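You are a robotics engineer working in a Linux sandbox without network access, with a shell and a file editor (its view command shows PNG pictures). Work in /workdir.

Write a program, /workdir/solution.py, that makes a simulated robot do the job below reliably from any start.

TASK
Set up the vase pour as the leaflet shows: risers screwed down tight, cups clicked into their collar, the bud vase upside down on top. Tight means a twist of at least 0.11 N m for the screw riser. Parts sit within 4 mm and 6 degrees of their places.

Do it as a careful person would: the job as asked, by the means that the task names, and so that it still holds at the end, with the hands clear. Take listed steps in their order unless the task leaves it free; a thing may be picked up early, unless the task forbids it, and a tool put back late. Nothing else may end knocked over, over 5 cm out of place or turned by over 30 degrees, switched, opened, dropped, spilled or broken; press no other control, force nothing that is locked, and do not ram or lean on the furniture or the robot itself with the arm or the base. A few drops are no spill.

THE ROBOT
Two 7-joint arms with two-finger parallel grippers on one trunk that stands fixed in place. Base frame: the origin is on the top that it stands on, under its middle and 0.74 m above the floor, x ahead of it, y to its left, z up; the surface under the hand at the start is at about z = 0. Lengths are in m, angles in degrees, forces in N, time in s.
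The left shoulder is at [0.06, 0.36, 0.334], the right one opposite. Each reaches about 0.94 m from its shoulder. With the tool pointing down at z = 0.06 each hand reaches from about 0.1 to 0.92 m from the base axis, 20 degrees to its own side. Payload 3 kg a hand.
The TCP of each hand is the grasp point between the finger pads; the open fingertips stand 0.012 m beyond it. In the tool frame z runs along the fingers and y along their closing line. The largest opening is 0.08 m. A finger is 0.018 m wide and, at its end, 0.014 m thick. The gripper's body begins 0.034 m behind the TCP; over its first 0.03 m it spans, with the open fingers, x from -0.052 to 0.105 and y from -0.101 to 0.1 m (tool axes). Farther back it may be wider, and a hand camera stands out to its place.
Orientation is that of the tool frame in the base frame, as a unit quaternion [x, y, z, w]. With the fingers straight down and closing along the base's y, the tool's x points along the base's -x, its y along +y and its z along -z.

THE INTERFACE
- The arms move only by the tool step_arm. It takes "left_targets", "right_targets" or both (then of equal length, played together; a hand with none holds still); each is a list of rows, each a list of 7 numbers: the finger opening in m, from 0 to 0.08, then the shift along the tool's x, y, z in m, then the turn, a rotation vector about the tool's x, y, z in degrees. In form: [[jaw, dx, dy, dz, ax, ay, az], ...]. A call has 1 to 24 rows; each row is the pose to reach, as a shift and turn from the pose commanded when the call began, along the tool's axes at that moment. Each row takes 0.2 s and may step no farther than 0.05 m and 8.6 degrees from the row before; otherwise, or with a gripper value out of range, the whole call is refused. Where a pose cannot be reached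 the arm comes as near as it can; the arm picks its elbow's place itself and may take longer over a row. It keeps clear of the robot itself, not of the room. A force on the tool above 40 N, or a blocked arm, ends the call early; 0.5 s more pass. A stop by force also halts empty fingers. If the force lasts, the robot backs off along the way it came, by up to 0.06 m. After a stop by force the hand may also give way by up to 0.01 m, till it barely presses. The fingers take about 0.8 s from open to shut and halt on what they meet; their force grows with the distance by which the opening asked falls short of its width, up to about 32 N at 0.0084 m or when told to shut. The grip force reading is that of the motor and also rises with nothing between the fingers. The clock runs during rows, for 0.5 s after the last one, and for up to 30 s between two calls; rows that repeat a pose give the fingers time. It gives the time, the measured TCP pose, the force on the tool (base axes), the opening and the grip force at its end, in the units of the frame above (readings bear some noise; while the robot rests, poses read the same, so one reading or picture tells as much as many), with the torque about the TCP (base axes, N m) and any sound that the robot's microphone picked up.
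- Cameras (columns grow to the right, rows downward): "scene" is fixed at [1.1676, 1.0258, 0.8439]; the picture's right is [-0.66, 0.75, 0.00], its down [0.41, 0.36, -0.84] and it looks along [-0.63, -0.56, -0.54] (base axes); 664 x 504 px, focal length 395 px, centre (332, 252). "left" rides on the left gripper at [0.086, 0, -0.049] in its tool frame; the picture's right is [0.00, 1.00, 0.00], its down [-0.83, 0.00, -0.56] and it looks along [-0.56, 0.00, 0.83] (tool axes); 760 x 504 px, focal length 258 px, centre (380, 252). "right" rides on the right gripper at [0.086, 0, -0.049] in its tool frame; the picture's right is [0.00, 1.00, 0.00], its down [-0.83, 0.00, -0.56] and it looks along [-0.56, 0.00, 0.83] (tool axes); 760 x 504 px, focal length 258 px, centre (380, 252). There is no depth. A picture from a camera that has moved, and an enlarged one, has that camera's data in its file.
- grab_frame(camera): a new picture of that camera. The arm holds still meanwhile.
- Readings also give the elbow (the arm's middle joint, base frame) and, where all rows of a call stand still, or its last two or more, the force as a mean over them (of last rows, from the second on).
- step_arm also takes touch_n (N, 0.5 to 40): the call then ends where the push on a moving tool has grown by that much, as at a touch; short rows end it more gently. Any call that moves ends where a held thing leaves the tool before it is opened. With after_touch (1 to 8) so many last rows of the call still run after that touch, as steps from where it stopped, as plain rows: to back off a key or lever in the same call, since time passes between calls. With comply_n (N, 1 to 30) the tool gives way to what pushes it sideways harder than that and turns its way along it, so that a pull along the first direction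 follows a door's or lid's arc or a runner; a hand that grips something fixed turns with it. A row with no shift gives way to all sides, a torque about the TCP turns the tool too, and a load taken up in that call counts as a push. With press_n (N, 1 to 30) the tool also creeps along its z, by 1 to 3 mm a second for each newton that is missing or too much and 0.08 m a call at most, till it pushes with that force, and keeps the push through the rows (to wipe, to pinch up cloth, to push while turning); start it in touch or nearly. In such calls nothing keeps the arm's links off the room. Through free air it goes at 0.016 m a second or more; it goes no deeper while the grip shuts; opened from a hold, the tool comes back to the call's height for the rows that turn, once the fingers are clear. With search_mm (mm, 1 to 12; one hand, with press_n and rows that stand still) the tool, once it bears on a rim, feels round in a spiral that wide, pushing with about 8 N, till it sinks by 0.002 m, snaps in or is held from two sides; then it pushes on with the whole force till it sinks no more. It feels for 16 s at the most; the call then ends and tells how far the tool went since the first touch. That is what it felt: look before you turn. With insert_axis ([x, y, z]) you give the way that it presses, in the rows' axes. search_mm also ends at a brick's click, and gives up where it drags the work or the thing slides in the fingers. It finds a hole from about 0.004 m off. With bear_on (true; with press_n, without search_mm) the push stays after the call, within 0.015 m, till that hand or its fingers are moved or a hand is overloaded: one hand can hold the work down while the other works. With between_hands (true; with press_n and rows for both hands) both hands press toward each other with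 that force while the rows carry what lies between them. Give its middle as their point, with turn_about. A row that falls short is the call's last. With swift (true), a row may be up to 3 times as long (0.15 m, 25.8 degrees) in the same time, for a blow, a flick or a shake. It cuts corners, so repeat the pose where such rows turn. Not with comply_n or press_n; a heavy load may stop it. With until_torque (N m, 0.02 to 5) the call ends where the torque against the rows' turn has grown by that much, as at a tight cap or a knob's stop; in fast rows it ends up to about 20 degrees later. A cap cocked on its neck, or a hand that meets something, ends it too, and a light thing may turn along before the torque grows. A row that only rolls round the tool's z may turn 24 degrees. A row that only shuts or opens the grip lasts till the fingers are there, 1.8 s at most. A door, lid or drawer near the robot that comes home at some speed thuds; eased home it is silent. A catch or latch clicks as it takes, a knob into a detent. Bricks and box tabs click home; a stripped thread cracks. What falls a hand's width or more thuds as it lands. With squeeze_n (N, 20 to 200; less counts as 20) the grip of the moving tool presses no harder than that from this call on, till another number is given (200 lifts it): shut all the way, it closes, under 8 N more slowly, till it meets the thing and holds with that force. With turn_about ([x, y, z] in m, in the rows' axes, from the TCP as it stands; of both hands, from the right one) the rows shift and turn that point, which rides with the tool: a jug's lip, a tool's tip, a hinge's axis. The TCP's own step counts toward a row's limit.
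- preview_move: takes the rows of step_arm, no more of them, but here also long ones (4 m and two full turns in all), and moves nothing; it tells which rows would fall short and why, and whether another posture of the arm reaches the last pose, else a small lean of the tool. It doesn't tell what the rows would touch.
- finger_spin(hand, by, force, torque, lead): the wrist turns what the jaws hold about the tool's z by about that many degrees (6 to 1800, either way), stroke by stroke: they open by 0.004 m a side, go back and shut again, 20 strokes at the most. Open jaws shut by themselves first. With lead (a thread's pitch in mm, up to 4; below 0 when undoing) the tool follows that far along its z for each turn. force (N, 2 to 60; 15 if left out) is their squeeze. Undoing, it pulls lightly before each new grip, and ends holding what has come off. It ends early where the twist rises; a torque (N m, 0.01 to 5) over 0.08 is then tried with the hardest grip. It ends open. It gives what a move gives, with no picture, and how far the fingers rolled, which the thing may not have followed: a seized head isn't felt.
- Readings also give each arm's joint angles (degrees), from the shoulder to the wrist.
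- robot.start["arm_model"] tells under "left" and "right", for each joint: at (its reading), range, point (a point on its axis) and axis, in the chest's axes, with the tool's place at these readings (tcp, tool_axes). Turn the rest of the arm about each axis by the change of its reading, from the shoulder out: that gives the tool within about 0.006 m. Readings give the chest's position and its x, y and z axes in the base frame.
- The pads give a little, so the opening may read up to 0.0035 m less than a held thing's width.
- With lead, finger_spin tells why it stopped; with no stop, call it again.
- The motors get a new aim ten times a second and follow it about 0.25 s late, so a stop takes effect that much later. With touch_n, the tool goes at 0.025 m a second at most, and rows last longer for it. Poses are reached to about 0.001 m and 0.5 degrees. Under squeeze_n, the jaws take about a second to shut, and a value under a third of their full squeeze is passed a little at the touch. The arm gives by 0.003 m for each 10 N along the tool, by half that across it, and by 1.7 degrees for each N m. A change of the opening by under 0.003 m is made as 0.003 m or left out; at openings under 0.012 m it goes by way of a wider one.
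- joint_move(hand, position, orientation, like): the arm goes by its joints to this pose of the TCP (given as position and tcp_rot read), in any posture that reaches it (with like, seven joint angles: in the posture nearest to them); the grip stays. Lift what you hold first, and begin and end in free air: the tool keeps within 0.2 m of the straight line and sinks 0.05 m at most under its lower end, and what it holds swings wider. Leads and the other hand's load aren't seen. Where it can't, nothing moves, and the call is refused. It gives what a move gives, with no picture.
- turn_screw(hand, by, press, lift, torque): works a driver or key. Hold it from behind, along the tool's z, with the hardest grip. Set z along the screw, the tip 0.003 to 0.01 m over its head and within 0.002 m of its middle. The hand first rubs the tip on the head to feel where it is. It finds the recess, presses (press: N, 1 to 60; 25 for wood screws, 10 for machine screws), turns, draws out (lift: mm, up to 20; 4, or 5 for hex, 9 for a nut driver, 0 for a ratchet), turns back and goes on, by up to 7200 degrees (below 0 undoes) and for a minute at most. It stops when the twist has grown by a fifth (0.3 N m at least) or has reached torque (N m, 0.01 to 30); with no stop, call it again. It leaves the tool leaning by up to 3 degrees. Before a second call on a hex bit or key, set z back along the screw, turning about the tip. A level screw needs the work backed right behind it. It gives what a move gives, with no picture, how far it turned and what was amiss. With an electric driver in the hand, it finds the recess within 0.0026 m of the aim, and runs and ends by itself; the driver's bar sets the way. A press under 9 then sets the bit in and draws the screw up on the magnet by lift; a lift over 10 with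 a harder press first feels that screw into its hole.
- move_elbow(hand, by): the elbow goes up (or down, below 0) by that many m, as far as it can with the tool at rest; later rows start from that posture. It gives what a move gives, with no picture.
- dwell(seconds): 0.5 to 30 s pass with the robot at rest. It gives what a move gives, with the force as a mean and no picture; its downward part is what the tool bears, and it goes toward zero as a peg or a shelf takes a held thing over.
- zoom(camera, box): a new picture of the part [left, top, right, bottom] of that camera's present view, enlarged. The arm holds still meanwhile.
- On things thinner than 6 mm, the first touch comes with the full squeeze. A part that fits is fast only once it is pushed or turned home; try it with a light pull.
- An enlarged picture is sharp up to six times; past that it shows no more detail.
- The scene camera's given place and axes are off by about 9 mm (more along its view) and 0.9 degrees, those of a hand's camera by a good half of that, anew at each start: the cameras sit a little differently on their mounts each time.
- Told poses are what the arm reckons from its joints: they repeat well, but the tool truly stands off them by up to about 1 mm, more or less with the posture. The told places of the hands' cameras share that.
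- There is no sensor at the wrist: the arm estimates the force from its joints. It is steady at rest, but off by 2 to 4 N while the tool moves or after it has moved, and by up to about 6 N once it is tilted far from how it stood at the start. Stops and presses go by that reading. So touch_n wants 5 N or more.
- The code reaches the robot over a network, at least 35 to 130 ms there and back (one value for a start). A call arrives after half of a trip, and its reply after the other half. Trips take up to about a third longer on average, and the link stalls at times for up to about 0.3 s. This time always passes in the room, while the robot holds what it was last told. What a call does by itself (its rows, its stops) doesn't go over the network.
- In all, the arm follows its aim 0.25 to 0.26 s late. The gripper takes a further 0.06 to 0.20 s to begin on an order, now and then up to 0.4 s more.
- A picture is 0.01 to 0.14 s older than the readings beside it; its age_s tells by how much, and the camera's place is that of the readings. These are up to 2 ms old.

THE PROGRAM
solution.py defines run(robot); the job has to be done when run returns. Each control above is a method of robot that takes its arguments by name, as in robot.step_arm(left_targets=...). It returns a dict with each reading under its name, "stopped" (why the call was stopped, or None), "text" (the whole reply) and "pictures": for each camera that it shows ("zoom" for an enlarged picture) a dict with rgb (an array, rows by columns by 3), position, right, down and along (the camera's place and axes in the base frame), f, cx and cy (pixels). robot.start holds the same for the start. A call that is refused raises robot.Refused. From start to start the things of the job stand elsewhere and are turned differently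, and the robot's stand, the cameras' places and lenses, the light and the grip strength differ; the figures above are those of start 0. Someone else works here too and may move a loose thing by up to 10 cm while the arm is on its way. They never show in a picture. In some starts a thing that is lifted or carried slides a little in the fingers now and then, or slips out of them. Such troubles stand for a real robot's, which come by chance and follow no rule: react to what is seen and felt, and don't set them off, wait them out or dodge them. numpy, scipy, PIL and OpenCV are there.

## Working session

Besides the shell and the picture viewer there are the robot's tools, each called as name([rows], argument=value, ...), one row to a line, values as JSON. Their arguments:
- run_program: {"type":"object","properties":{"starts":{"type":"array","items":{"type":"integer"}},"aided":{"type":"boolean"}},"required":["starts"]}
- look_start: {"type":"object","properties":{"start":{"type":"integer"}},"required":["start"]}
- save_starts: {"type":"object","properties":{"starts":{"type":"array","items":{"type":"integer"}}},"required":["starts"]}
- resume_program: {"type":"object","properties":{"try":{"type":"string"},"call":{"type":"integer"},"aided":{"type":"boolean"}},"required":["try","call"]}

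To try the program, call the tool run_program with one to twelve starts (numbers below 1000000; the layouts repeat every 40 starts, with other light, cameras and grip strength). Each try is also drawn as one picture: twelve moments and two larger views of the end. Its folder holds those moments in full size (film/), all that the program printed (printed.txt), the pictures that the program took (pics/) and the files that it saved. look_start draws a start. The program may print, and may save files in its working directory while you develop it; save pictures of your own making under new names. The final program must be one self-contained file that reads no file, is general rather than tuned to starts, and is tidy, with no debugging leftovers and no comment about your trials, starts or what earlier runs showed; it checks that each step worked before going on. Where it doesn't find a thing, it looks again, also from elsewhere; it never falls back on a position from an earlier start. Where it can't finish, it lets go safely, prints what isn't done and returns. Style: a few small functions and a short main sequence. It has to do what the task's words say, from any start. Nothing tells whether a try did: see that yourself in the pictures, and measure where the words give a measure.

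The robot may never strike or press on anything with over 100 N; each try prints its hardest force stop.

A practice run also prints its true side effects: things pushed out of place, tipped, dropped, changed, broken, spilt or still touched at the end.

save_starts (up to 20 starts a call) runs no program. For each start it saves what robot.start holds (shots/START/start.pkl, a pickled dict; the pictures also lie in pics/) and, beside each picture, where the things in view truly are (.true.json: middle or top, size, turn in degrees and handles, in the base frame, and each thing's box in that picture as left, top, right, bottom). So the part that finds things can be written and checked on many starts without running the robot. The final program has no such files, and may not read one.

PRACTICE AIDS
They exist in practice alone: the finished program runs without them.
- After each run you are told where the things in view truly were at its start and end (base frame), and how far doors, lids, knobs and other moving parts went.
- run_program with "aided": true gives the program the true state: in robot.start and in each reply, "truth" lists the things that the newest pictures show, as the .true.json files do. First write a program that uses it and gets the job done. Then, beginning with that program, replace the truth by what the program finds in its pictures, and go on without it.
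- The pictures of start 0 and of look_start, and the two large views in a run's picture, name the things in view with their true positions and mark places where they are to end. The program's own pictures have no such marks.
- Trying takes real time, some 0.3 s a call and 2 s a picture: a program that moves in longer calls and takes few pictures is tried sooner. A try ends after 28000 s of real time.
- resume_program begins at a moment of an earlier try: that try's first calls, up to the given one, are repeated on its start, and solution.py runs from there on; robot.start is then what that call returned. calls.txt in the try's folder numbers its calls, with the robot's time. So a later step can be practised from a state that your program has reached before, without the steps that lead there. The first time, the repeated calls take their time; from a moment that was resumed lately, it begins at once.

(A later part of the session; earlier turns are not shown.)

resume_program(try="029_start48", call=287, aided=true)

```text
start 48: the program ran to its end; ended at 1435 s after 170 calls; force stops 0; side effects: vp canvas is still touched; picture: runs/031_start48/film.png
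truly, at the start (base frame, m): drip pan middle [0.571, 0.059, 0.014], turned 4.0 degrees; white canvas middle [0.648, 0.325, 0.045], turned 80.0 degrees; pocket level middle [0.665, -0.19, 0.023], turned 166.0 degrees; wide cup middle [0.488, 0.256, 0.047], turned -96.0 degrees; bud vase middle [0.372, 0.362, 0.052], turned 1.0 degrees; screw riser middle [0.717, -0.126, 0.017], turned 70.0 degrees; screw riser middle [0.749, -0.324, 0.017], turned -24.0 degrees; screw riser middle [0.552, -0.135, 0.026], turned 12.0 degrees; screw riser middle [0.572, -0.254, 0.026], turned 153.0 degrees; cup collar middle [0.497, -0.249, 0.022], turned -99.0 degrees; slim cup middle [0.548, -0.309, 0.026], turned 82.0 degrees; paint-stained t-shirt middle [0.34, -0.485, 0.054], its own corners (two of the hem, then the upper outer ends) [[0.319, -0.579, 0.002], [0.323, -0.542, 0.001], [0.418, -0.583, 0.021], [0.356, -0.58, 0.002]], the middle of its top edge [0.339, -0.436, 0.099], 12% lying open; parts board middle [0.579, -0.246, 0.005], turned 76.0 degrees; leaflet middle [0.292, 0.103, 0.133], turned 90.0 degrees; parts board middle [0.598, 0.334, 0.025], turned 80.0 degrees
truly, at the end (base frame, m): drip pan middle [0.569, 0.055, 0.014], turned 2.0 degrees; white canvas middle [0.571, 0.058, 0.081], turned -178.0 degrees; pocket level middle [0.664, -0.19, 0.023], turned 166.0 degrees; wide cup middle [0.482, 0.515, 0.038], turned -81.0 degrees; bud vase middle [0.372, 0.362, 0.052], turned 1.0 degrees; screw riser middle [0.634, 0.018, 0.035], turned 36.0 degrees; screw riser middle [0.506, 0.015, 0.035], turned -59.0 degrees; screw riser middle [0.503, 0.091, 0.035], turned -136.0 degrees; screw riser middle [0.631, 0.095, 0.035], turned -149.0 degrees; cup collar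 middle [0.496, -0.249, 0.022], turned -99.0 degrees; slim cup middle [0.548, -0.309, 0.026], turned 82.0 degrees; leaflet middle [0.292, 0.103, 0.133], turned 90.0 degrees; parts board middle [0.599, 0.334, 0.025], turned 80.0 degrees; parts board middle [0.578, -0.247, 0.005], turned 76.0 degrees
no room to carry the canvas
```

```bash
cd /workdir; d=$(ls -d runs/03*_start48 | tail -1); grep "REP\|PRINT\|carry " $d/log.txt | cut -c1-150
```

```text
6|1123 PRINT no room to carry the canvas
25|1159 carry 0.09 turn 103 [('[581.1 258.1 34.2]', 15, -0.26), ('[714.0 395.6 34.2]', 15, -0.26)]
48|1196 REP [(15, 0.011)] 10 clamped F 12.9  err [-0.6 0.7 -0.9] tilt 0 yaw 81.0
52|1206 REP [(15, 0.011)] 10 above F 7.5  err [0.3 -0.3 -2.3] tilt 1 yaw -177.0
56|1217 REP [(15, 0.011)] 10 back F 6.3  err [-2.6 0.7 -4.5] tilt 2 yaw 81.0
60|1227 REP [(15, 0.011)] 10 above F 3.5  err [0.1 -1.5 -4.7] tilt 1 yaw -177.0
64|1238 REP [(15, 0.011)] 10 back F 6.5  err [-2.7 0.2 -4.2] tilt 2 yaw 80.0
80|1263 carry 0.09 turn 104 [('[584.7 259.0 35.4]', 10, -0.17), ('[720.3 394.0 35.4]', 10, -0.17)]
102|1298 REP [(10, 0.011)] 10 clamped F 12.4  err [-0.2 -0.5 -0.5] tilt 0 yaw 80.0
106|1309 REP [(10, 0.011)] 10 above F 10.6  err [-0.1 -0.2 -1.9] tilt 1 yaw -177.0
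110|1320 REP [(10, 0.011)] 10 back F 10.6  err [0.0 -0.1 -3.4] tilt 1 yaw 82.0
114|1330 REP [(10, 0.011)] 10 above F 10.6  err [-0.2 0.1 -3.4] tilt 1 yaw -178.0
118|1340 REP [(10, 0.011)] 10 back F 8.6  err [1.0 0.5 -5.0] tilt 2 yaw 81.0
132|1364 carry 0.09 turn 103 [('[577.9 261.5 34.0]', 15, -0.26), ('[712.0 397.9 34.0]', 15, -0.26)]
158|1403 REP [(15, 0.011)] 16 clamped F 21.9  err [-0.4 0.4 -2.4] tilt 1 yaw 81.0
162|1414 REP [(15, 0.011)] 16 above F 13.5  err [0.0 0.7 -4.4] tilt 1 yaw -177.0
166|1424 REP [(15, 0.011)] 16 back F 3.5  err [2.5 4.3 -7.7] tilt 4 yaw 81.0
170|1435 REP [(15, 0.011)] 16 above F 0.3  err [-4.4 -0.5 -7.1] tilt 4 yaw -178.0
```

```bash
cd /workdir && wc -l src/*.py && cat src/j_canvas.py
```

```text
  120 src/a_geom.py
   73 src/b_kin.py
   99 src/c_shape.py
  163 src/d_cam.py
  214 src/e_see.py
  139 src/f_world.py
  208 src/g_arm.py
  162 src/h_survey.py
  260 src/i_handle.py
  123 src/j_canvas.py
  227 src/k_job.py
   48 src/x_base.py
   16 src/x_cal.py
  103 src/x_dev.py
   23 src/x_e1.py
   15 src/x_e2.py
 1993 total


# ---------------------------------------------------------------- carrying the canvas between both hands

CORNER_PLAY, CLAMP_FORCE = 0.012, 10
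CANVAS_BALLS = beads(floor_grid((-0.092, 0.093), (-0.069, 0.07), 0, 0.023).reshape(-1, 3), 0.0085)
# The fingers' lean, and how far their tips reach below the canvas's lower edge.
CRADLES = [(15, 0.011), (25, 0.007), (5, 0.011), (15, -0.004), (25, -0.004), (5, -0.004), (-5, 0.005), (35, -0.004)]


def corner_grips(corner):
    """Tool poses in the canvas's frame with the open fingers astride a corner, each with its cost."""
    edge = CANVAS.half * (corner - Z) - unit(corner) * OPEN / 2
    return [(pose(edge, downward(bearing(corner), lean)) @ pose((-0.009, 0, below - FINGERTIP), turn(Z, spin)), 0.5 * rank)
            for rank, (lean, below) in enumerate(CRADLES) for spin in (0, 180)]


def eased(grip, play=CORNER_PLAY):
    """A corner grip with the fingers drawn away from the canvas by play."""
    return shifted(grip, play * unit(grip[:3, 3] * (X + Y)))


def corner_plans(arm, canvas, corner, path, without):
    """Cost, grip, first posture and body of the ways in which an arm can hold a corner along a path."""
    balls, plans = hand_balls(OPEN), []
    for grip, cost in corner_grips(corner):
        ends = np.vstack([path[[0, -1]] @ T for T in (grip, eased(grip))])
        if (cost < 1.2 or not plans) and arm.scene.risk(carried(balls, ends), without).max() < np.inf:
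            for posture in arm.chain.postures(canvas.T @ grip):
                postures = arm.chain.follow(posture, path @ grip)
                if postures is not None and arm.is_clear(postures, balls, without=without):
                    body = arm_balls(arm.chain, postures[::3], PALM[::3])
                    plans.append((cost + arm.chain.strain(postures).max() + arm.scene.whims(1)[0], grip, posture, body))
    return plans


def best_carry(arms, canvas, place, without):
    """The goal, the carrying height and each arm's plan that keep the arms farthest from trouble, or None."""
    for height in (0.09, 0.115, 0.145):
        options = []
        for (goal, _), (a, b) in product(like_frames(CANVAS, place), product((-1, 1), repeat=2)):
            corner, path = a * X + b * Y, np.array([canvas.T, *arch(canvas.T, goal, height, 0.02, 5)])
            if (canvas.T[:3, :3] @ corner)[1] < 0 and arms[0].scene.gaps(carried(CANVAS_BALLS, path[3:-2]), without).min() > 0.008:
                for right, left in product(*(corner_plans(arm, canvas, side * corner, path, without) for arm, side in zip(arms, (1, -1)))):
                    gap = gap_between(right[3], left[3]).min()
                    if gap > 0.01:
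                        options.append((right[0] + left[0] + 0.1 / gap, goal, height, (right, left)))
        if options:
            return min(options, key=lambda option: option[0])[1:]


def plan_carry(arms, canvas, place):
    """The goal, the carrying height, and each arm's grip and posture."""
    if best := best_carry(arms, canvas, place, [canvas]):
        return *best[:2], [plan[1:3] for plan in best[2]]
    best = best_carry(arms, canvas, place, arms[0].scene.loose)
    raise Blocked("no room to carry the canvas", [plan[3][..., :3] for plan in best[2]] if best else canvas.middle)


def draw_together(arms, by):
    """Moves each hand toward the other one; gives the force with which they then push on what is between them."""
    span, steps = unit((arms[1].T - arms[0].T)[:3, 3]), np.linspace(0, by, 2 + int(abs(by) / 0.002))
    move_together(arms, [[shifted(arm.T, side * step * span) for step in steps] for arm, side in zip(arms, (1, -1))])
    reply = arms[0].call("dwell", seconds=0.5)
    arms[1].read(reply)
    return np.subtract(reply["left_force"], reply["right_force"]) @ span / 2


def clamp(arms, canvas, holds):
    """Presses two opposite corners between the hands; gives each hand's aim in the canvas's frame."""
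    for arm in arms:
        arm.park()
    for arm, (grip, posture) in zip(arms[::-1], holds[::-1]):
        arm.set_jaw(OPEN)
        arm.approach(canvas.T @ eased(grip), posture, BACK_OFF * Z)
    if any(vacated(canvas, arm.look()) for arm in arms):
        raise Trouble("the canvas has moved")
    for arm, (grip, _) in zip(arms, holds):
        arm.move(canvas.T @ eased(grip), touch_n=8)
    idle = draw_together(arms, CORNER_PLAY - 0.004)
    for play in np.arange(0.002, -0.015, -0.002):
        if draw_together(arms, 0.002) > idle + CLAMP_FORCE:
            return [eased(grip, play) for grip, _ in holds]
    raise Trouble("the hands did not meet the canvas")


def held_canvas(arms, grips):
    """The canvas's pose as the hands that clamp it give it."""
    frames = [arm.T @ inverse(grip) for arm, grip in zip(arms, grips)]
    have, want = (arms[1].T - arms[0].T)[:3, 3], frames[0][:3, :3] @ (grips[1] - grips[0])[:3, 3]
    return pose((frames[0] + frames[1])[:3, 3] / 2, turn(Z, bearing(have) - bearing(want)) @ frames[0][:3, :3])


def carry(arms, grips, goal, height=0.0, step=0.012, **options):
    """Takes the clamped canvas to goal by way of height; tells whether nothing stopped it."""
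    now = held_canvas(arms, grips)
    poses = np.array([now, *arch(now, goal, height, step, 3)])
    return move_together(arms, [poses @ grip for grip in grips], **options)


def let_down(arms, grips, level):
    """Lowers the canvas till it bears, at most to level."""
    for _ in range(8):
        now = held_canvas(arms, grips)
        if carry(arms, grips, shifted(now, Z * (level - now[2, 3])), step=0.002, touch_n=5):
            return
        if now[2, 3] - held_canvas(arms, grips)[2, 3] < 0.001:
            return


def lay_canvas(arms, canvas, place):
    """Carries the canvas to its place and lets it down there."""
    goal, height, holds = plan_carry(arms, canvas, place)
    grips, above = clamp(arms, canvas, holds), shifted(goal, Z * 0.018)
    try:
        if not (carry(arms, grips, above, height) and carry(arms, grips, above)):
            raise Trouble("the canvas was held up on its way")
    finally:
        let_down(arms, grips, goal[2, 3] - 0.004)
        canvas.T = held_canvas(arms, grips)
        draw_together(arms, -CORNER_PLAY - 0.005)
        for arm in arms:
            arm.retreat([BACK_OFF * Z, -BACK_OFF * arm.T[:3, 2]])
```

```bash
cd /workdir && cat src/k_job.py && cat xc3.py
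```

```text
# ---------------------------------------------------------------- the steps of the leaflet

# What each part sits on, the height of its middle when it is set there, and how deep it then is in or over its seat.
SEATS = {RISER: (PAN, 0.0425, 0.008), CANVAS: (PAN, 0.056, 0), LEVEL: (CANVAS, 0.0785, 0), WIDE: (CANVAS, 0.1025, 0),
         COLLAR: (WIDE, 0.1435, 0.009), SLIM: (COLLAR, 0.202, 0.011), VASE: (COLLAR, 0.214, 0.0965)}
LEVEL_OFFSET, RISER_BODY, TIGHT_TOP = -0.08, 0.036, 0.0485
THREAD_PITCH, TIGHT = 1.25, 0.25
MOST_TURNS, MOST_SETBACKS = 45, 9


def place_of(scene, kind):
    """Where the next part of a kind belongs."""
    pan, (base, height, _) = scene.pan, SEATS[kind]
    if base is PAN:
        spot = apply(pan.T, STUDS[scene.count(RISER)]) if kind is RISER else pan.middle
    elif base is CANVAS:
        spot = (pan.middle + scene.part(CANVAS).middle) / 2 + pan.T[:3, 0] * LEVEL_OFFSET * (kind is LEVEL)
    else:
        spot = scene.part(base).middle
    return pose(spot * (X + Y) + Z * height, pan.T[:3, :3] @ turn(Z, 90 * (kind is LEVEL)))


def in_place(scene, thing, gap, degrees, rise=0.005):
    place = place_of(scene, thing.kind)
    twist = 0 if thing.kind.round else abs(wrap(angle(thing.T[:3, 0], place[:3, 0]), 180))
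    return (flat_gap(thing.middle, place[:3, 3]) < gap and abs(thing.middle[2] - place[2, 3]) < rise
            and max(angle(thing.axis, Z), twist) < degrees)


def choose(scene, kind):
    """The loose part of a kind that is nearest to done or else has most room; if none shows, its place is looked at."""
    def merit(thing):
        others = [other for other in [*scene.loose, *scene.fixed] if other is not thing]
        room = min(other.distance(thing.skin).min() for other in others)
        return in_place(scene, thing, 0.006, 15, 0.015) + (scene.pan.distance(thing.middle) < 0.03) / 2 + room + scene.whims(1)[0] / 10

    if not any(thing.kind is kind for thing in scene.loose):
        scene.loose.append(Thing(kind, place_of(scene, kind)))
    return max((thing for thing in scene.loose if thing.kind is kind), key=merit)


def keep_free(scene, room, thing):
    """No other loose thing may reach into the room."""
    for other in scene.loose:
        if other is not thing and min(room.distance(other.skin).min(), other.distance(room.skin).min()) < 0.003:
            raise Blocked(f"the {other.kind.name} is in the way", other.middle)


def seat(arm, tool, depth):
    """Lowers the held part to its place, feeling round for the seat if it bears on a rim, and lets go there."""
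    name, slack, above = arm.held.kind.name, min(0.6 * depth, 0.008) or 0.01, arm.T
    short = touch_down(arm, tool)
    if depth and short > slack:
        arm.call("step_arm", **arm.rows([arm.T] * 3), press_n=8, search_mm=4, insert_axis=(-arm.T[2, :3]).tolist())
        short = touch_down(arm, shifted(arm.T, Z * (tool - arm.T)[2, 3]))
    if not -0.006 < short < slack:
        arm.slide(raised(arm.T, above[2, 3]), step=0.01)
        raise Trouble(f"the {name} did not find its seat")
    return let_go(arm)


def bring(arms, scene, kind):
    """Takes a part to its place, turning it over on the way if need be; gives the arm and the part."""
    thing, (base, _, depth) = choose(scene, kind), SEATS[kind]
    for _ in range(4):
        arm = arm_for(arms, thing.middle)
        measure(arm, scene.pan if base is CANVAS else scene.part(base))
        if in_place(scene, locate(arm, thing), 0.004 if depth else 0.015, 8, 0.015 if kind is RISER else 0.005):
            return arm, thing
        place = place_of(scene, kind)
        keep_free(scene, Thing(kind, place), thing)
        try:
            pick(arm, thing, like_frames(kind, place), depth)
        except Blocked:
            if thing.axis[2] > 0.9:
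                raise
            thing = turn_over(arm, thing)
        else:
            return arm, seat(arm, hover(arm, like_frames(kind, place), depth, scene.part(base)), depth)
    raise Trouble(f"the {kind.name} does not stay upright")


def feel_top(arm, thing, top):
    """Sets the fingertips on the face of a thing that is top above its foot; gives that face's height."""
    tool = come_over(arm, thing, top + FINGERTIP, 0.023)
    arm.move(shifted(tool, Z * 0.012))
    if not arm.sink(shifted(tool, -Z * 0.016)):
        raise Trouble(f"the fingertips did not meet the {thing.kind.name}")
    return arm.T[2, 3] - FINGERTIP


def screw_down(arm, riser):
    """Turns a riser that sits on its stud till the twist rises, and feels that it is down on the nut."""
    keep_free(arm.scene, post(riser.middle * (X + Y) + Z * 0.068, 0.125, 0.2), riser)
    arm.move(come_over(arm, riser, END_GRIP[RISER] + 0.003, 0.052), touch_n=8)
    tight = any("twist" in (arm.call("finger_spin", hand=arm.side, by=1200, torque=TIGHT, lead=THREAD_PITCH)["stopped"] or "")
                for _ in range(4))
    arm.jaw = arm.width
    back_off(arm)
    riser.T = pose(riser.middle * (X + Y) + Z * (TIGHT_TOP - RISER_BODY + RISER.height / 2))
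    top = feel_top(arm, riser, RISER_BODY)
    back_off(arm)
    if not tight or abs(top - TIGHT_TOP) > 0.0025:
        raise Trouble("the riser is not tight on its nut")


def press_home(arm, thing):
    """Pushes on the top of a part that sits in its seat, harder and harder, till it snaps in."""
    seated = SEATS[thing.kind][1] + thing.kind.height / 2
    top, snapped = feel_top(arm, thing, thing.kind.height), False
    rest = arm.T
    for _ in range(8 if top < seated + 0.004 else 0):
        reply = arm.call("step_arm", **arm.rows([shifted(arm.T, -Z * 0.003)] * 3))
        snapped = "snap" in reply["text"]
        if snapped or reply["stopped"]:
            break
    arm.slide(shifted(arm.T, Z * 0.03), step=0.005)
    arm.move(shifted(rest, Z * BACK_OFF))
    if not snapped and top > seated:
        raise Trouble(f"the {thing.kind.name} did not click")


def centre(arm, thing, clicked=()):
    """Shifts a standing part, with the parts that are clicked to it, till it is seen upright in its place on the canvas."""
    for allowed in (0.0014, 0.0018, 0.0022, 0.0028)[thing.kind in (SLIM, VASE):]:
        measure(arm, thing)
        target = place_of(arm.scene, WIDE if thing.kind.round else LEVEL)
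        twist = 0 if thing.kind.round else wrap(bearing(target[:3, 0]) - bearing(thing.T[:3, 0]), 180)
        if thing.axis[2] < 0.99:
            break
        if flat_gap(thing.middle, target[:3, 3]) < allowed and abs(twist) < 3:
            return thing
        jaw = opening(thing.kind, np.eye(4))
        tool = come_over(arm, thing, END_GRIP[thing.kind] + 0.003, jaw)
        goal = pose(target[:3, 3] * (X + Y) + Z * tool[2, 3], turn(Z, twist) @ tool[:3, :3])
        arm.move(tool, touch_n=8)
        close_on(arm, Thing(thing.kind, inverse(tool) @ thing.T))
        for stop in (arm.T, goal):
            arm.move(shifted(stop, Z * 0.003), step=0.003)
        touch_down(arm, goal)
        arm.set_jaw(jaw)
        for part in (thing, *clicked):
            part.T = goal @ inverse(tool) @ part.T
        back_off(arm)
    raise Trouble(f"the {thing.kind.name} does not stand in its place")


def fit_riser(arms, scene, kind):
    arm, riser = bring(arms, scene, kind)
    screw_down(arm, riser)
    return riser


def fit_canvas(arms, scene, kind):
    canvas = choose(scene, kind)
    for _ in range(4):
        measure(arm_for(arms, scene.pan.middle), scene.pan)
        measure(arm_for(arms, canvas.middle), canvas)
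        if in_place(scene, canvas, 0.0035, 2.5, 0.004):
            return canvas
        keep_free(scene, Thing(kind, place_of(scene, kind)), canvas)
        lay_canvas(arms, canvas, place_of(scene, kind))
    raise Trouble("the canvas does not lie flat on the risers")


def stand(arms, scene, kind):
    return centre(*bring(arms, scene, kind))


def click_on(arms, scene, kind):
    arm, thing = bring(arms, scene, kind)
    press_home(arm, thing)
    thing.T = place_of(scene, kind)
    return centre(arm, thing, [part for part in scene.built if part.kind in (WIDE, COLLAR)])


STEPS = {RISER: fit_riser, CANVAS: fit_canvas, LEVEL: stand, WIDE: stand, COLLAR: click_on, SLIM: click_on, VASE: stand}


def left_to_do(scene):
    return [kind for kind in STEPS for _ in range(PARTS[kind] - scene.count(kind))]


def free_hands(arms, scene):
    """Puts down what is held and draws the fingers back from whatever they are near."""
    for arm in arms:
        if arm.held:
            arm.retreat([LIFT * Z])
            put_down(arm, resting_frames(scene, arm.held, near_to(arm.T[:3, 3]), (0, 90, -90, 180)))
        elif not arm.is_clear(arm.q[None], hand_balls(OPEN), 0.015):
            arm.set_jaw(max(arm.jaw, min(OPEN, arm.width + 0.015)))
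            back_off(arm)


def do_next(arms, scene, trouble):
    """Sorts out the last trouble, if any, and builds in the next part."""
    if isinstance(trouble, Blocked) and not any(arm.held for arm in arms):
        make_room(arms, scene, trouble.room)
    elif trouble or not scene.pan:
        free_hands(arms, scene)
        survey(arms, scene)
    kind = left_to_do(scene)[0]
    part = STEPS[kind](arms, scene, kind)
    scene.loose.remove(part)
    scene.built.append(part)


def run(robot):
    scene, trouble = Scene(), None
    arms = [Arm(robot, side, scene) for side in ("right", "left")]
    arms[0].other, arms[1].other = arms[::-1]
    for _ in range(MOST_TURNS):
        if left_to_do(scene) and scene.setbacks < MOST_SETBACKS:
            try:
                do_next(arms, scene, trouble)
                trouble, scene.setbacks = None, 0
            except Exception as latest:  # Whatever it was, the next turn frees the hands and looks again.
                trouble, scene.setbacks = latest, scene.setbacks + 1
                print("Setback:", trouble)
    with suppress(Trouble):
        free_hands(arms, scene)
        for arm in arms:
            arm.park()
    if left_to_do(scene):
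        print("Not done:", ", ".join(kind.name for kind in left_to_do(scene)))
TRIALS = [([(15, 0.011)], 10), ([(10, 0.011)], 10), ([(15, 0.011)], 16), ([(20, 0.011)], 10), ([(25, 0.011)], 10), ([(15, 0.011), (25, 0.007)], 13), ([(25, 0.007)], 13)]
def do_next(arms, scene, trouble):
    global CLAMP_FORCE
    if not scene.pan: load_state(arms, scene, STATE)
    canvas = choose(scene, CANVAS); home = None
    for cradles, CLAMP_FORCE in TRIALS:
        CRADLES[:] = cradles
        measure(arm_for(arms, canvas.middle), canvas)
        home = canvas.T.copy() if home is None else home
        for _ in range(3):
            try:
                goal, height, holds = plan_carry(arms, canvas, place_of(scene, CANVAS)); break
            except Blocked as b:
                print(b); make_room(arms, scene, b.room)
        grips, above = clamp(arms, canvas, holds), shifted(goal, Z * 0.018)
        def report(tag):
            c = Thing(CANVAS, held_canvas(arms, grips)); arms[0].look()
            reply = arms[0].call("dwell", seconds=0.5)
            f = np.subtract(reply["left_force"], reply["right_force"]) @ unit((arms[1].T - arms[0].T)[:3, 3]) / 2
            log('REP', cradles, CLAMP_FORCE, tag, 'F %.1f' % f, versus(c).split('|')[-1])
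            if f < 1.5: raise Enough
        report('clamped')
        for _ in range(2):
            carry(arms, grips, above, height); report('above')
            carry(arms, grips, shifted(home, Z * 0.018), height); report('back')
        let_down(arms, grips, home[2, 3] - 0.004)
        canvas.T = shifted(held_canvas(arms, grips), Z * 0.003)
        draw_together(arms, -CORNER_PLAY - 0.005)
        for arm in arms:
            arm.retreat([BACK_OFF * Z, -BACK_OFF * arm.T[:3, 2]])
    raise Enough
```

```bash
cd /workdir && cat src/g_arm.py && cat src/h_survey.py
```

```text
# ---------------------------------------------------------------- the arms

DETOURS = [np.radians([turn_in, -lift, 0, bend, 0, wrist, 0]) for lift, bend, wrist, turn_in in sorted(
    product((0, 12, 25, 45), (0, 20, -20), (0, 35), (0, 15, -15)), key=np.linalg.norm)]
BACK_OFF, LIFT = 0.06, 0.03
LEVELS = (0, 0.075, 0.09, 0.11, 0.135, 0.16, 0.195, 0.23, 0.28, 0.33, 0.38)


class Arm:
    """One arm with its hand and camera; held is the thing in the fingers, posed in the tool frame, and grasp a view of it."""

    def __init__(self, robot, side, scene):
        self.robot, self.side, self.scene, self.chain = robot, side, scene, Chain(robot.start, side)
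        self.mirror = np.array([1, 1 if side == "right" else -1, 1])
        self.fix, self.gain, self.jaw = np.eye(4), np.ones(3), OPEN
        self.held = self.grasp = self.other = None
        self.read(robot.start)

    def read(self, reply):
        side = self.side
        self.T = pose(reply[f"{side}_position"], Rotation.from_quat(reply[f"{side}_tcp_rot"]).as_matrix())
        self.q, self.width = np.radians(reply[f"{side}_joint angles"]), reply[f"{side}_width"]
        if self.held and self.width < 0.5 * self.held.kind.half[1]:
            name, self.held = self.held.kind.name, None
            raise Trouble(f"the {name} is no longer in the fingers")

    def call(self, control, **arguments):
        try:
            reply = getattr(self.robot, control)(**arguments)
        except self.robot.Refused as refusal:
            raise Refusal(f"{control} was refused: {refusal}") from None
        self.read(reply)
        return reply

    def rows(self, poses, start=None):
        moves = [inverse(self.T if start is None else start) @ T for T in poses]
        rows = [[self.jaw, *T[:3, 3], *Rotation.from_matrix(T[:3, :3]).as_rotvec(degrees=True)] for T in moves]
        return {f"{self.side}_targets": np.array(rows).tolist()}

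    def set_jaw(self, jaw, **options):
        if jaw != self.jaw or options:
            self.jaw = jaw
            self.call("step_arm", **self.rows([self.T] * 2), **options)

    def slide(self, goal, step=0.025, **options):
        """Moves the tool toward goal in a straight line, gently if it holds something; tells whether nothing stopped it."""
        poses = line(self.T, goal, min(step, 0.012), 5) if self.held else line(self.T, goal, step, 7)
        return not any(self.call("step_arm", **self.rows(poses[k:k + 24]), **options)["stopped"]
                       for k in range(0, len(poses), 24))

    def move(self, goal, **options):
        """A slide that has to arrive."""
        if np.abs(goal - self.T).max() > 0.0005:
            if not self.slide(goal, **options) or np.linalg.norm((goal - self.T)[:3, 3]) > 0.005:
                raise Trouble(f"the {self.side} hand was held up")

    def sink(self, goal):
        """Feels its way toward goal till the tool is held up; tells whether that happened."""
        while True:
            before = self.T
            if self.slide(goal, step=0.002, touch_n=5):
                return False
            if np.linalg.norm((self.T - before)[:3, 3]) < 0.0015:
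                return True

    def is_clear(self, postures, balls, margin=0.0, without=()):
        return self.scene.gaps(arm_balls(self.chain, postures, balls), without).min() > margin

    def keeps_off(self, postures, balls, margin):
        """Whether the arm keeps a gap of margin, less only near the ends, when it passes through postures."""
        balls = arm_balls(self.chain, postures, balls)
        other = arm_balls(self.other.chain, self.other.q[None], PALM[::3])
        gaps, tips = np.column_stack([self.scene.gaps(balls), gap_between(balls, other)]), balls[:, len(PALM), :3]
        need = [gaps[end] - 0.2 * np.abs(gaps[end]) - 0.0005 + 0.15 * np.linalg.norm(tips - tips[end], axis=1)[:, None]
                for end in (0, -1)]
        return np.all(gaps >= np.minimum(np.minimum(*need), margin))

    def way(self, posture, T, shift):
        """The postures on a straight way from T, or None."""
        return self.chain.follow(posture, [T, *line(T, shifted(T, shift), 0.015, 7)])

    def can_leave(self, posture, T, exits, balls, margin=0.0, without=()):
        ways = (self.way(posture, T, shift) for shift in exits)
        return all(way is not None and self.is_clear(way, balls, margin, without) for way in ways)

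    def posture(self, T, balls, exits=(Z * 0.01,), margin=0.0, without=()):
        """A posture that reaches T and can leave it by each of the shifts in exits, or None."""
        return next((q for q in self.chain.postures(T) if self.can_leave(q, T, exits, balls, margin, without)), None)

    def swing(self, posture):
        """Goes to a posture by the joints, in pieces that bow little, so as to keep to the way that was checked."""
        between, size = (self.q + posture) / 2, np.abs(posture - self.q)
        middle, end = self.chain.forward(np.array([between, posture]))[0]
        bow = (middle - (self.T + end) / 2)[:3, 3]
        if size[:6].max() < 1.2 and np.linalg.norm(bow) < 0.1 and middle[2, 3] > min(self.T[2, 3], end[2, 3]) - 0.025:
            try:
                if self.call("joint_move", hand=self.side, position=end[:3, 3].tolist(), like=np.degrees(posture).tolist(),
                             orientation=Rotation.from_matrix(end[:3, :3]).as_quat().tolist())["stopped"]:
                    raise Trouble(f"the {self.side} arm was held up")
                return
            except Refusal:
                if size.max() < 0.2:
                    raise
        self.swing(between)
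        self.swing(posture)

    def glide(self, goal, exits=()):
        """Goes to goal by the lowest straight way after which the exits stay open; tells whether there is one."""
        balls = hand_balls(self.width, self.held)
        for level in LEVELS:
            postures = self.chain.follow(self.q, [self.T, *arch(self.T, goal, level, 0.02, 6)])
            if postures is not None and self.chain.room(postures[-1]) > 10 and self.keeps_off(postures, balls, 0.016):
                if self.can_leave(postures[-1], goal, exits, balls[:0]):
                    for stop in (raised(self.T, level), raised(goal, level), goal):
                        self.move(stop)
                    return True
        return False

    def travel(self, goal, posture):
        """Swings to goal, rising and sinking at the ends and bending its way as far as the things between ask for."""
        balls, ends = hand_balls(self.width, self.held), []
        for level in LEVELS[:1] + LEVELS[3::2]:
            rise, sink = (Z * max(level - T[2, 3], 0) for T in (self.T, goal))
            up, down = self.way(self.q, self.T, rise), self.way(posture, goal, sink)
            if up is not None and down is not None and self.keeps_off(up, balls, 0) and self.is_clear(down, balls):
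                ends.append((rise, sink, up[-1], down[-1]))
        for detour, (rise, sink, first, last) in product(DETOURS, ends):
            stops = [first, (first + last) / 2 + detour, last] if detour.any() else [first, last]
            postures = np.vstack([np.linspace(a, b, 4 + int(np.abs(a - b).max() / 0.07)) for a, b in zip(stops, stops[1:])])
            room = self.chain.room(postures)
            if room.min() > min(7, room[0], room[-1]) - 1 and self.keeps_off(postures, balls, 0.03):
                self.move(shifted(self.T, rise))
                for stop in stops[1:]:
                    self.swing(stop)
                return self.move(goal) if sink.any() else None
        if not self.glide(goal):
            raise Trouble(f"no free way for the {self.side} arm")

    def approach(self, T, posture, shift):
        """Goes to where a straight move back along shift ends at T; what is held is carried low and evenly."""
        if not (self.held and self.glide(shifted(T, shift), (-shift, -shift - BACK_OFF * T[:3, 2]))):
            if (way := self.way(posture, T, shift)) is None:
                raise Trouble(f"the {self.side} hand cannot come in straight")
            self.travel(shifted(T, shift), way[-1])

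    def retreat(self, shifts):
        """Moves by the first of the shifts that leaves room, or else by the one that leaves the most."""
        balls, options = hand_balls(self.width, self.held), []
        for shift in shifts:
            way = self.way(self.q, self.T, shift)
            if way is not None:
                options.append((min(self.scene.gaps(arm_balls(self.chain, way[1:], balls)).min(), 0), shift))
        if options:
            self.move(shifted(self.T, max(options, key=lambda option: option[0])[1]), step=0.015)

    def park(self):
        """Makes room for the other arm."""
        if self.T[1, 3] * self.mirror[1] > -0.39 or self.T[2, 3] < 0.3:
            for x, y in product((0.42, 0.52), (-0.46, -0.4)):
                rest = pose(self.mirror * (x, y, 0.34), downward(0))
                if (posture := self.posture(rest, PALM)) is not None:
                    return self.travel(rest, posture)

    def look(self):
        picture = self.robot.grab_frame(camera=self.side)["pictures"][self.side]
        return View.of(picture, self.width, self.fix, self.gain)

    def look_from(self, tools):
        """A view from each of the tool poses that can be reached."""
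        self.set_jaw(OPEN)
        views = []
        for T in tools:
            posture = self.posture(T, hand_balls(OPEN), margin=0.03)
            if posture is not None:
                self.travel(T, posture)
                views.append(self.look())
        return views

    def inspect(self, thing):
        """Two close views of a thing, from either side."""
        heights = max(0.2, 1.8 * thing.kind.reach) + np.array([0, 0.06, 0.13])
        outward = bearing(thing.middle - self.chain.points[0]) + (0, 20, -20)[self.scene.setbacks % 3]
        for height, aside, yaw, back in product(heights, (0, 0.5, -0.5), outward + np.array([0, 40, -40]), (0.1, 0.5, -0.2)):
            eyes = [thing.middle + height * (Z + turn(Z, yaw) @ (-back, aside + side, 0)) for side in (-0.55, 0.55)]
            tools = [eye_pose(eye, yaw, 22 - 50 * back) for eye in eyes]
            if all(self.posture(T, hand_balls(OPEN), margin=0.03) is not None for T in tools):
                return self.look_from(tools)
        raise Trouble(f"no place to see the {thing.kind.name} from")


def arm_for(arms, point):
    """The arm on the side of point, with the other one parked."""
    arm = arms[int(point[1] > 0.1)]
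    arm.other.park()
    return arm


def move_together(arms, paths, **options):
    """Plays a path for each arm, each beginning at the arm's present aim; tells whether nothing stopped them."""
    for k in range(1, len(paths[0]), 24):
        rows = [arm.rows(path[k:k + 24], path[k - 1]) for arm, path in zip(arms, paths)]
        reply = arms[0].call("step_arm", **rows[0], **rows[1], **options)
        arms[1].read(reply)
        if reply["stopped"]:
            return False
    return True


# ---------------------------------------------------------------- looking over the desk

# Eye, yaw and pitch of the right hand's views; the left hand takes their mirror images.
CROSSING_VIEWS = [((0.56, 0.01, 0.3), 200, 30), ((0.51, 0.09, 0.29), 110, 52), ((0.44, -0.17, 0.3), 60, 0),
                  ((0.52, 0, 0.3), -40, 30), ((0.48, -0.05, 0.36), 0, 25)]
SURVEY_VIEWS = [((0.42, -0.2, 0.4), 0, 22), ((0.62, -0.14, 0.37), 20, 28), ((0.62, -0.44, 0.37), 0, 28),
                ((0.42, -0.44, 0.39), 0, 22)]
STANDPOINTS = [(0, 0, 0), (-0.06, 0.07, 0.05), (0.07, 0.03, -0.03)]
PARTS = {CANVAS: 1, WIDE: 1, VASE: 1, SLIM: 1, RISER: 4, COLLAR: 1, LEVEL: 1}
TEAL_STAIN = np.array([-0.063, 0.013, -0.004])


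def tour(arms, side, stations, shift=(0, 0, 0)):
    arm = arms[side]
    arm.other.park()
    return arm.look_from([eye_pose(arm.mirror * np.add(eye, shift), arm.mirror[1] * yaw, pitch)
                          for eye, yaw, pitch in stations])


def first_look(arms, shift):
    """Calibrates both hand cameras; gives each one's survey views, and the crossing views of both."""
    sides, crossing = [], []
    for side, arm in enumerate(arms):
        close, wide = tour(arms, side, CROSSING_VIEWS, shift), tour(arms, side, SURVEY_VIEWS, shift)
        arm.fix, arm.gain = calibrate(close + wide)
        sides.append([replace(view, fix=arm.fix, gain=arm.gain) for view in wide])
        crossing += [replace(view, fix=arm.fix, gain=arm.gain) for view in close]
    return sides, crossing


def find_pan(views):
    """The pan, with its x axis pointing away from the teal stain, as in the leaflet."""
    for pan in search(PAN, 1, views):
        stain = TEAL_STAIN + floor_grid((-0.012, 0.012), (-0.012, 0.012), 0, 0.002)
        return Thing(PAN, max((pan.T, pan.T @ pose(rot=turn(Z, 180))),
                              key=lambda T: occupied(views, "teal", apply(T, stain)).sum()))
    raise Trouble("the pan is not in sight")


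def blobs(mask, grid, least):
    """The flat coordinates of the cells of each connected patch that has least cells or more."""
    count, labels = cv2.connectedComponents(cv2.morphologyEx(mask.astype(np.uint8), cv2.MORPH_OPEN, np.ones((2, 2))))
    return [np.float32(grid[labels == k, :2]) for k in range(1, count) if np.sum(labels == k) >= least]


def map_room(scene, views, crossing):
    """Notes the pan, the desk's outline, the boards and all that must not be touched."""
    pan = find_pan(views)
    known = search(CANVAS, 1, views, [pan], 0.036, ANY_MOTION)
    leaflet = search(LEAFLET, 1, views + crossing, [pan, *known], least=0.35)
    boards = search(BOARD, 2, views, least=0.2)
    grid = floor_grid((0.1, 0.95), (-0.85, 0.7), 0.002, 0.01)
    wood = blobs(occupied(views, "wood", grid) > 0.4, grid, 200)
    if not (known and leaflet and wood and len(boards) == 2):
        raise Trouble("the canvas, the leaflet or a parts board is not in sight")
    desk = cv2.convexHull(np.vstack(wood))
    (_, wall), (front, left) = desk[:, 0].min(0), desk[:, 0].max(0)
    strange = np.min([thing.distance(grid + Z * 0.02) for thing in [pan, *known, *leaflet]], 0) > 0.045
    strange &= (grid[..., 0] < front - 0.02) & (grid[..., 1] > wall + 0.02) & (grid[..., 1] < left - 0.2)
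    cloth = occupied(views, "grey", grid + Z * 0.02) - occupied(views, "blue", grid + Z * 0.02) > 0.6
    heaps = blobs(cloth & strange, grid, 60)
    scene.fixed = [*leaflet, cuboid((0.5, wall - 0.035, 0.5), (1.4, 0.1, 1)),
                   cuboid((0, 0, -0.02), (0.15, 0.1, 0.049), known[0].T),
                   *(post(np.array([0.05, y, 0]), 0.11, 0.14) for y in (-0.36, 0.36)),
                   *(cuboid((0, 0, 0.085), (*size, 0.17), pose((*middle, 0), turn(Z, yaw)))
                     for middle, size, yaw in map(cv2.minAreaRect, heaps))]
    scene.pan, scene.boards, scene.desk = pan, boards, desk


def find_parts(scene, sides):
    """Searches the desk, the pan and the canvas for the parts that are missing."""
    for kind, count in PARTS.items():
        near, far = sides[::-1] if kind in (CANVAS, WIDE, VASE) else sides
        furniture = [thing for thing in scene.fixed if kind is not CANVAS or thing.kind is LEAFLET]
        for views, ground in product((near, far), (0.036, 0.047, 0.012) if kind is CANVAS else (0.006, 0.064)):
            known = scene.built + scene.loose
            missing = count - sum(thing.kind is kind for thing in known)
            if missing > 0:
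                found = search(kind, missing, views, known + furniture, ground, ANY_MOTION, doubt=scene.doubt)
                scene.loose += [thing for thing in found if cv2.pointPolygonTest(scene.desk, tuple(thing.middle[:2]), True) > -0.03]


def recognise(scene, sides):
    """The loose things that still show where they were noted; a built part that has left its place is loose again."""
    found = []
    for thing in scene.loose + scene.built[len(STUDS):]:
        views = sides[int(thing.middle[1] > 0.05)]
        seen, backing = refit(thing, views)
        if thing in scene.built:
            if sum(vacated(thing, view) for view in views) < 2 and (backing < 0.5 or flat_gap(seen.middle, thing.middle) < 0.008):
                continue
            scene.built.remove(thing)
        if backing > 0.5:
            found.append(seen)
    return found


def survey(arms, scene):
    """Finds the pan and all loose parts, looking again from elsewhere while one is missing."""
    for shift in np.roll(STANDPOINTS, -(scene.setbacks // 2), 0):
        try:
            if scene.pan:
                sides = [tour(arms, side, SURVEY_VIEWS, shift) for side in (0, 1)]
                follow_pan(scene, sides[0] + sides[1])
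            else:
                sides, crossing = first_look(arms, shift)
                map_room(scene, sides[0] + sides[1], crossing)
        except Trouble as trouble:
            print("Looking again:", trouble)
            continue
        scene.loose = recognise(scene, sides)
        find_parts(scene, sides)
        if len(scene.built + scene.loose) == sum(PARTS.values()):
            return
    if not scene.pan:
        raise Trouble("the desk could not be made out")


def follow_pan(scene, views):
    """Notes where the pan is now; what is built on it has gone along."""
    pan, backing = best_fit(PAN, [scene.pan.T], views, outline(views, PAN.paint), FLAT_MOTION)
    if backing < 0.5:
        pan = find_pan(views)
        if pan.T[:3, 0] @ scene.pan.T[:3, 0] < 0:
            pan.T = pan.T @ pose(rot=turn(Z, 180))
    scene.move_pan(pan.T)


def look_closely(arm, thing):
    """Close views of a thing; the things around it must be where they were."""
    views = arm.inspect(thing)
    for other in arm.scene.loose + arm.scene.built[len(STUDS):]:
        if np.linalg.norm(other.middle - thing.middle) < 0.2 and all(vacated(other, view) for view in views):
            raise Trouble(f"the {other.kind.name} has moved")
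    return views


def measure(arm, thing, doubt=None):
    """Looks closely at a thing and notes its pose, and in the same views those of the canvas and pan under it."""
    scene, views = arm.scene, look_closely(arm, thing)
    if thing is scene.pan:
        return follow_pan(scene, views)
    seen, backing = refit(thing, views, doubt)
    twins = [other for other in scene.built if other.kind is thing.kind and other is not thing]
    if backing < 0.4 or any(twin.distance(seen.middle) < 0 for twin in twins):
        scene.loose = [other for other in scene.loose if other is not thing]
        raise Trouble(f"the {thing.kind.name} is not where it was")
    thing.T = seen.T @ FLIP if thing.kind is LEVEL and lacks_vial(seen, views) else seen.T
    canvas = scene.part(CANVAS)
    if canvas and canvas is not thing and flat_gap(thing.middle, canvas.middle) < 0.1:
        for base in (canvas, scene.pan):
            base.T = fit(base, outline(views, base.kind.paint), FLAT_MOTION, (3, 2, 1.5, 1, 1)).T


def locate(arm, thing):
    """Measures a thing that lies about, which may be either way round and must touch the ground."""
    measure(arm, thing, arm.scene.doubt)
    drop = arm.scene.drop(thing)
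    thing.T = shifted(thing.T, -Z * drop * (abs(drop) < 0.004))
    return thing
```

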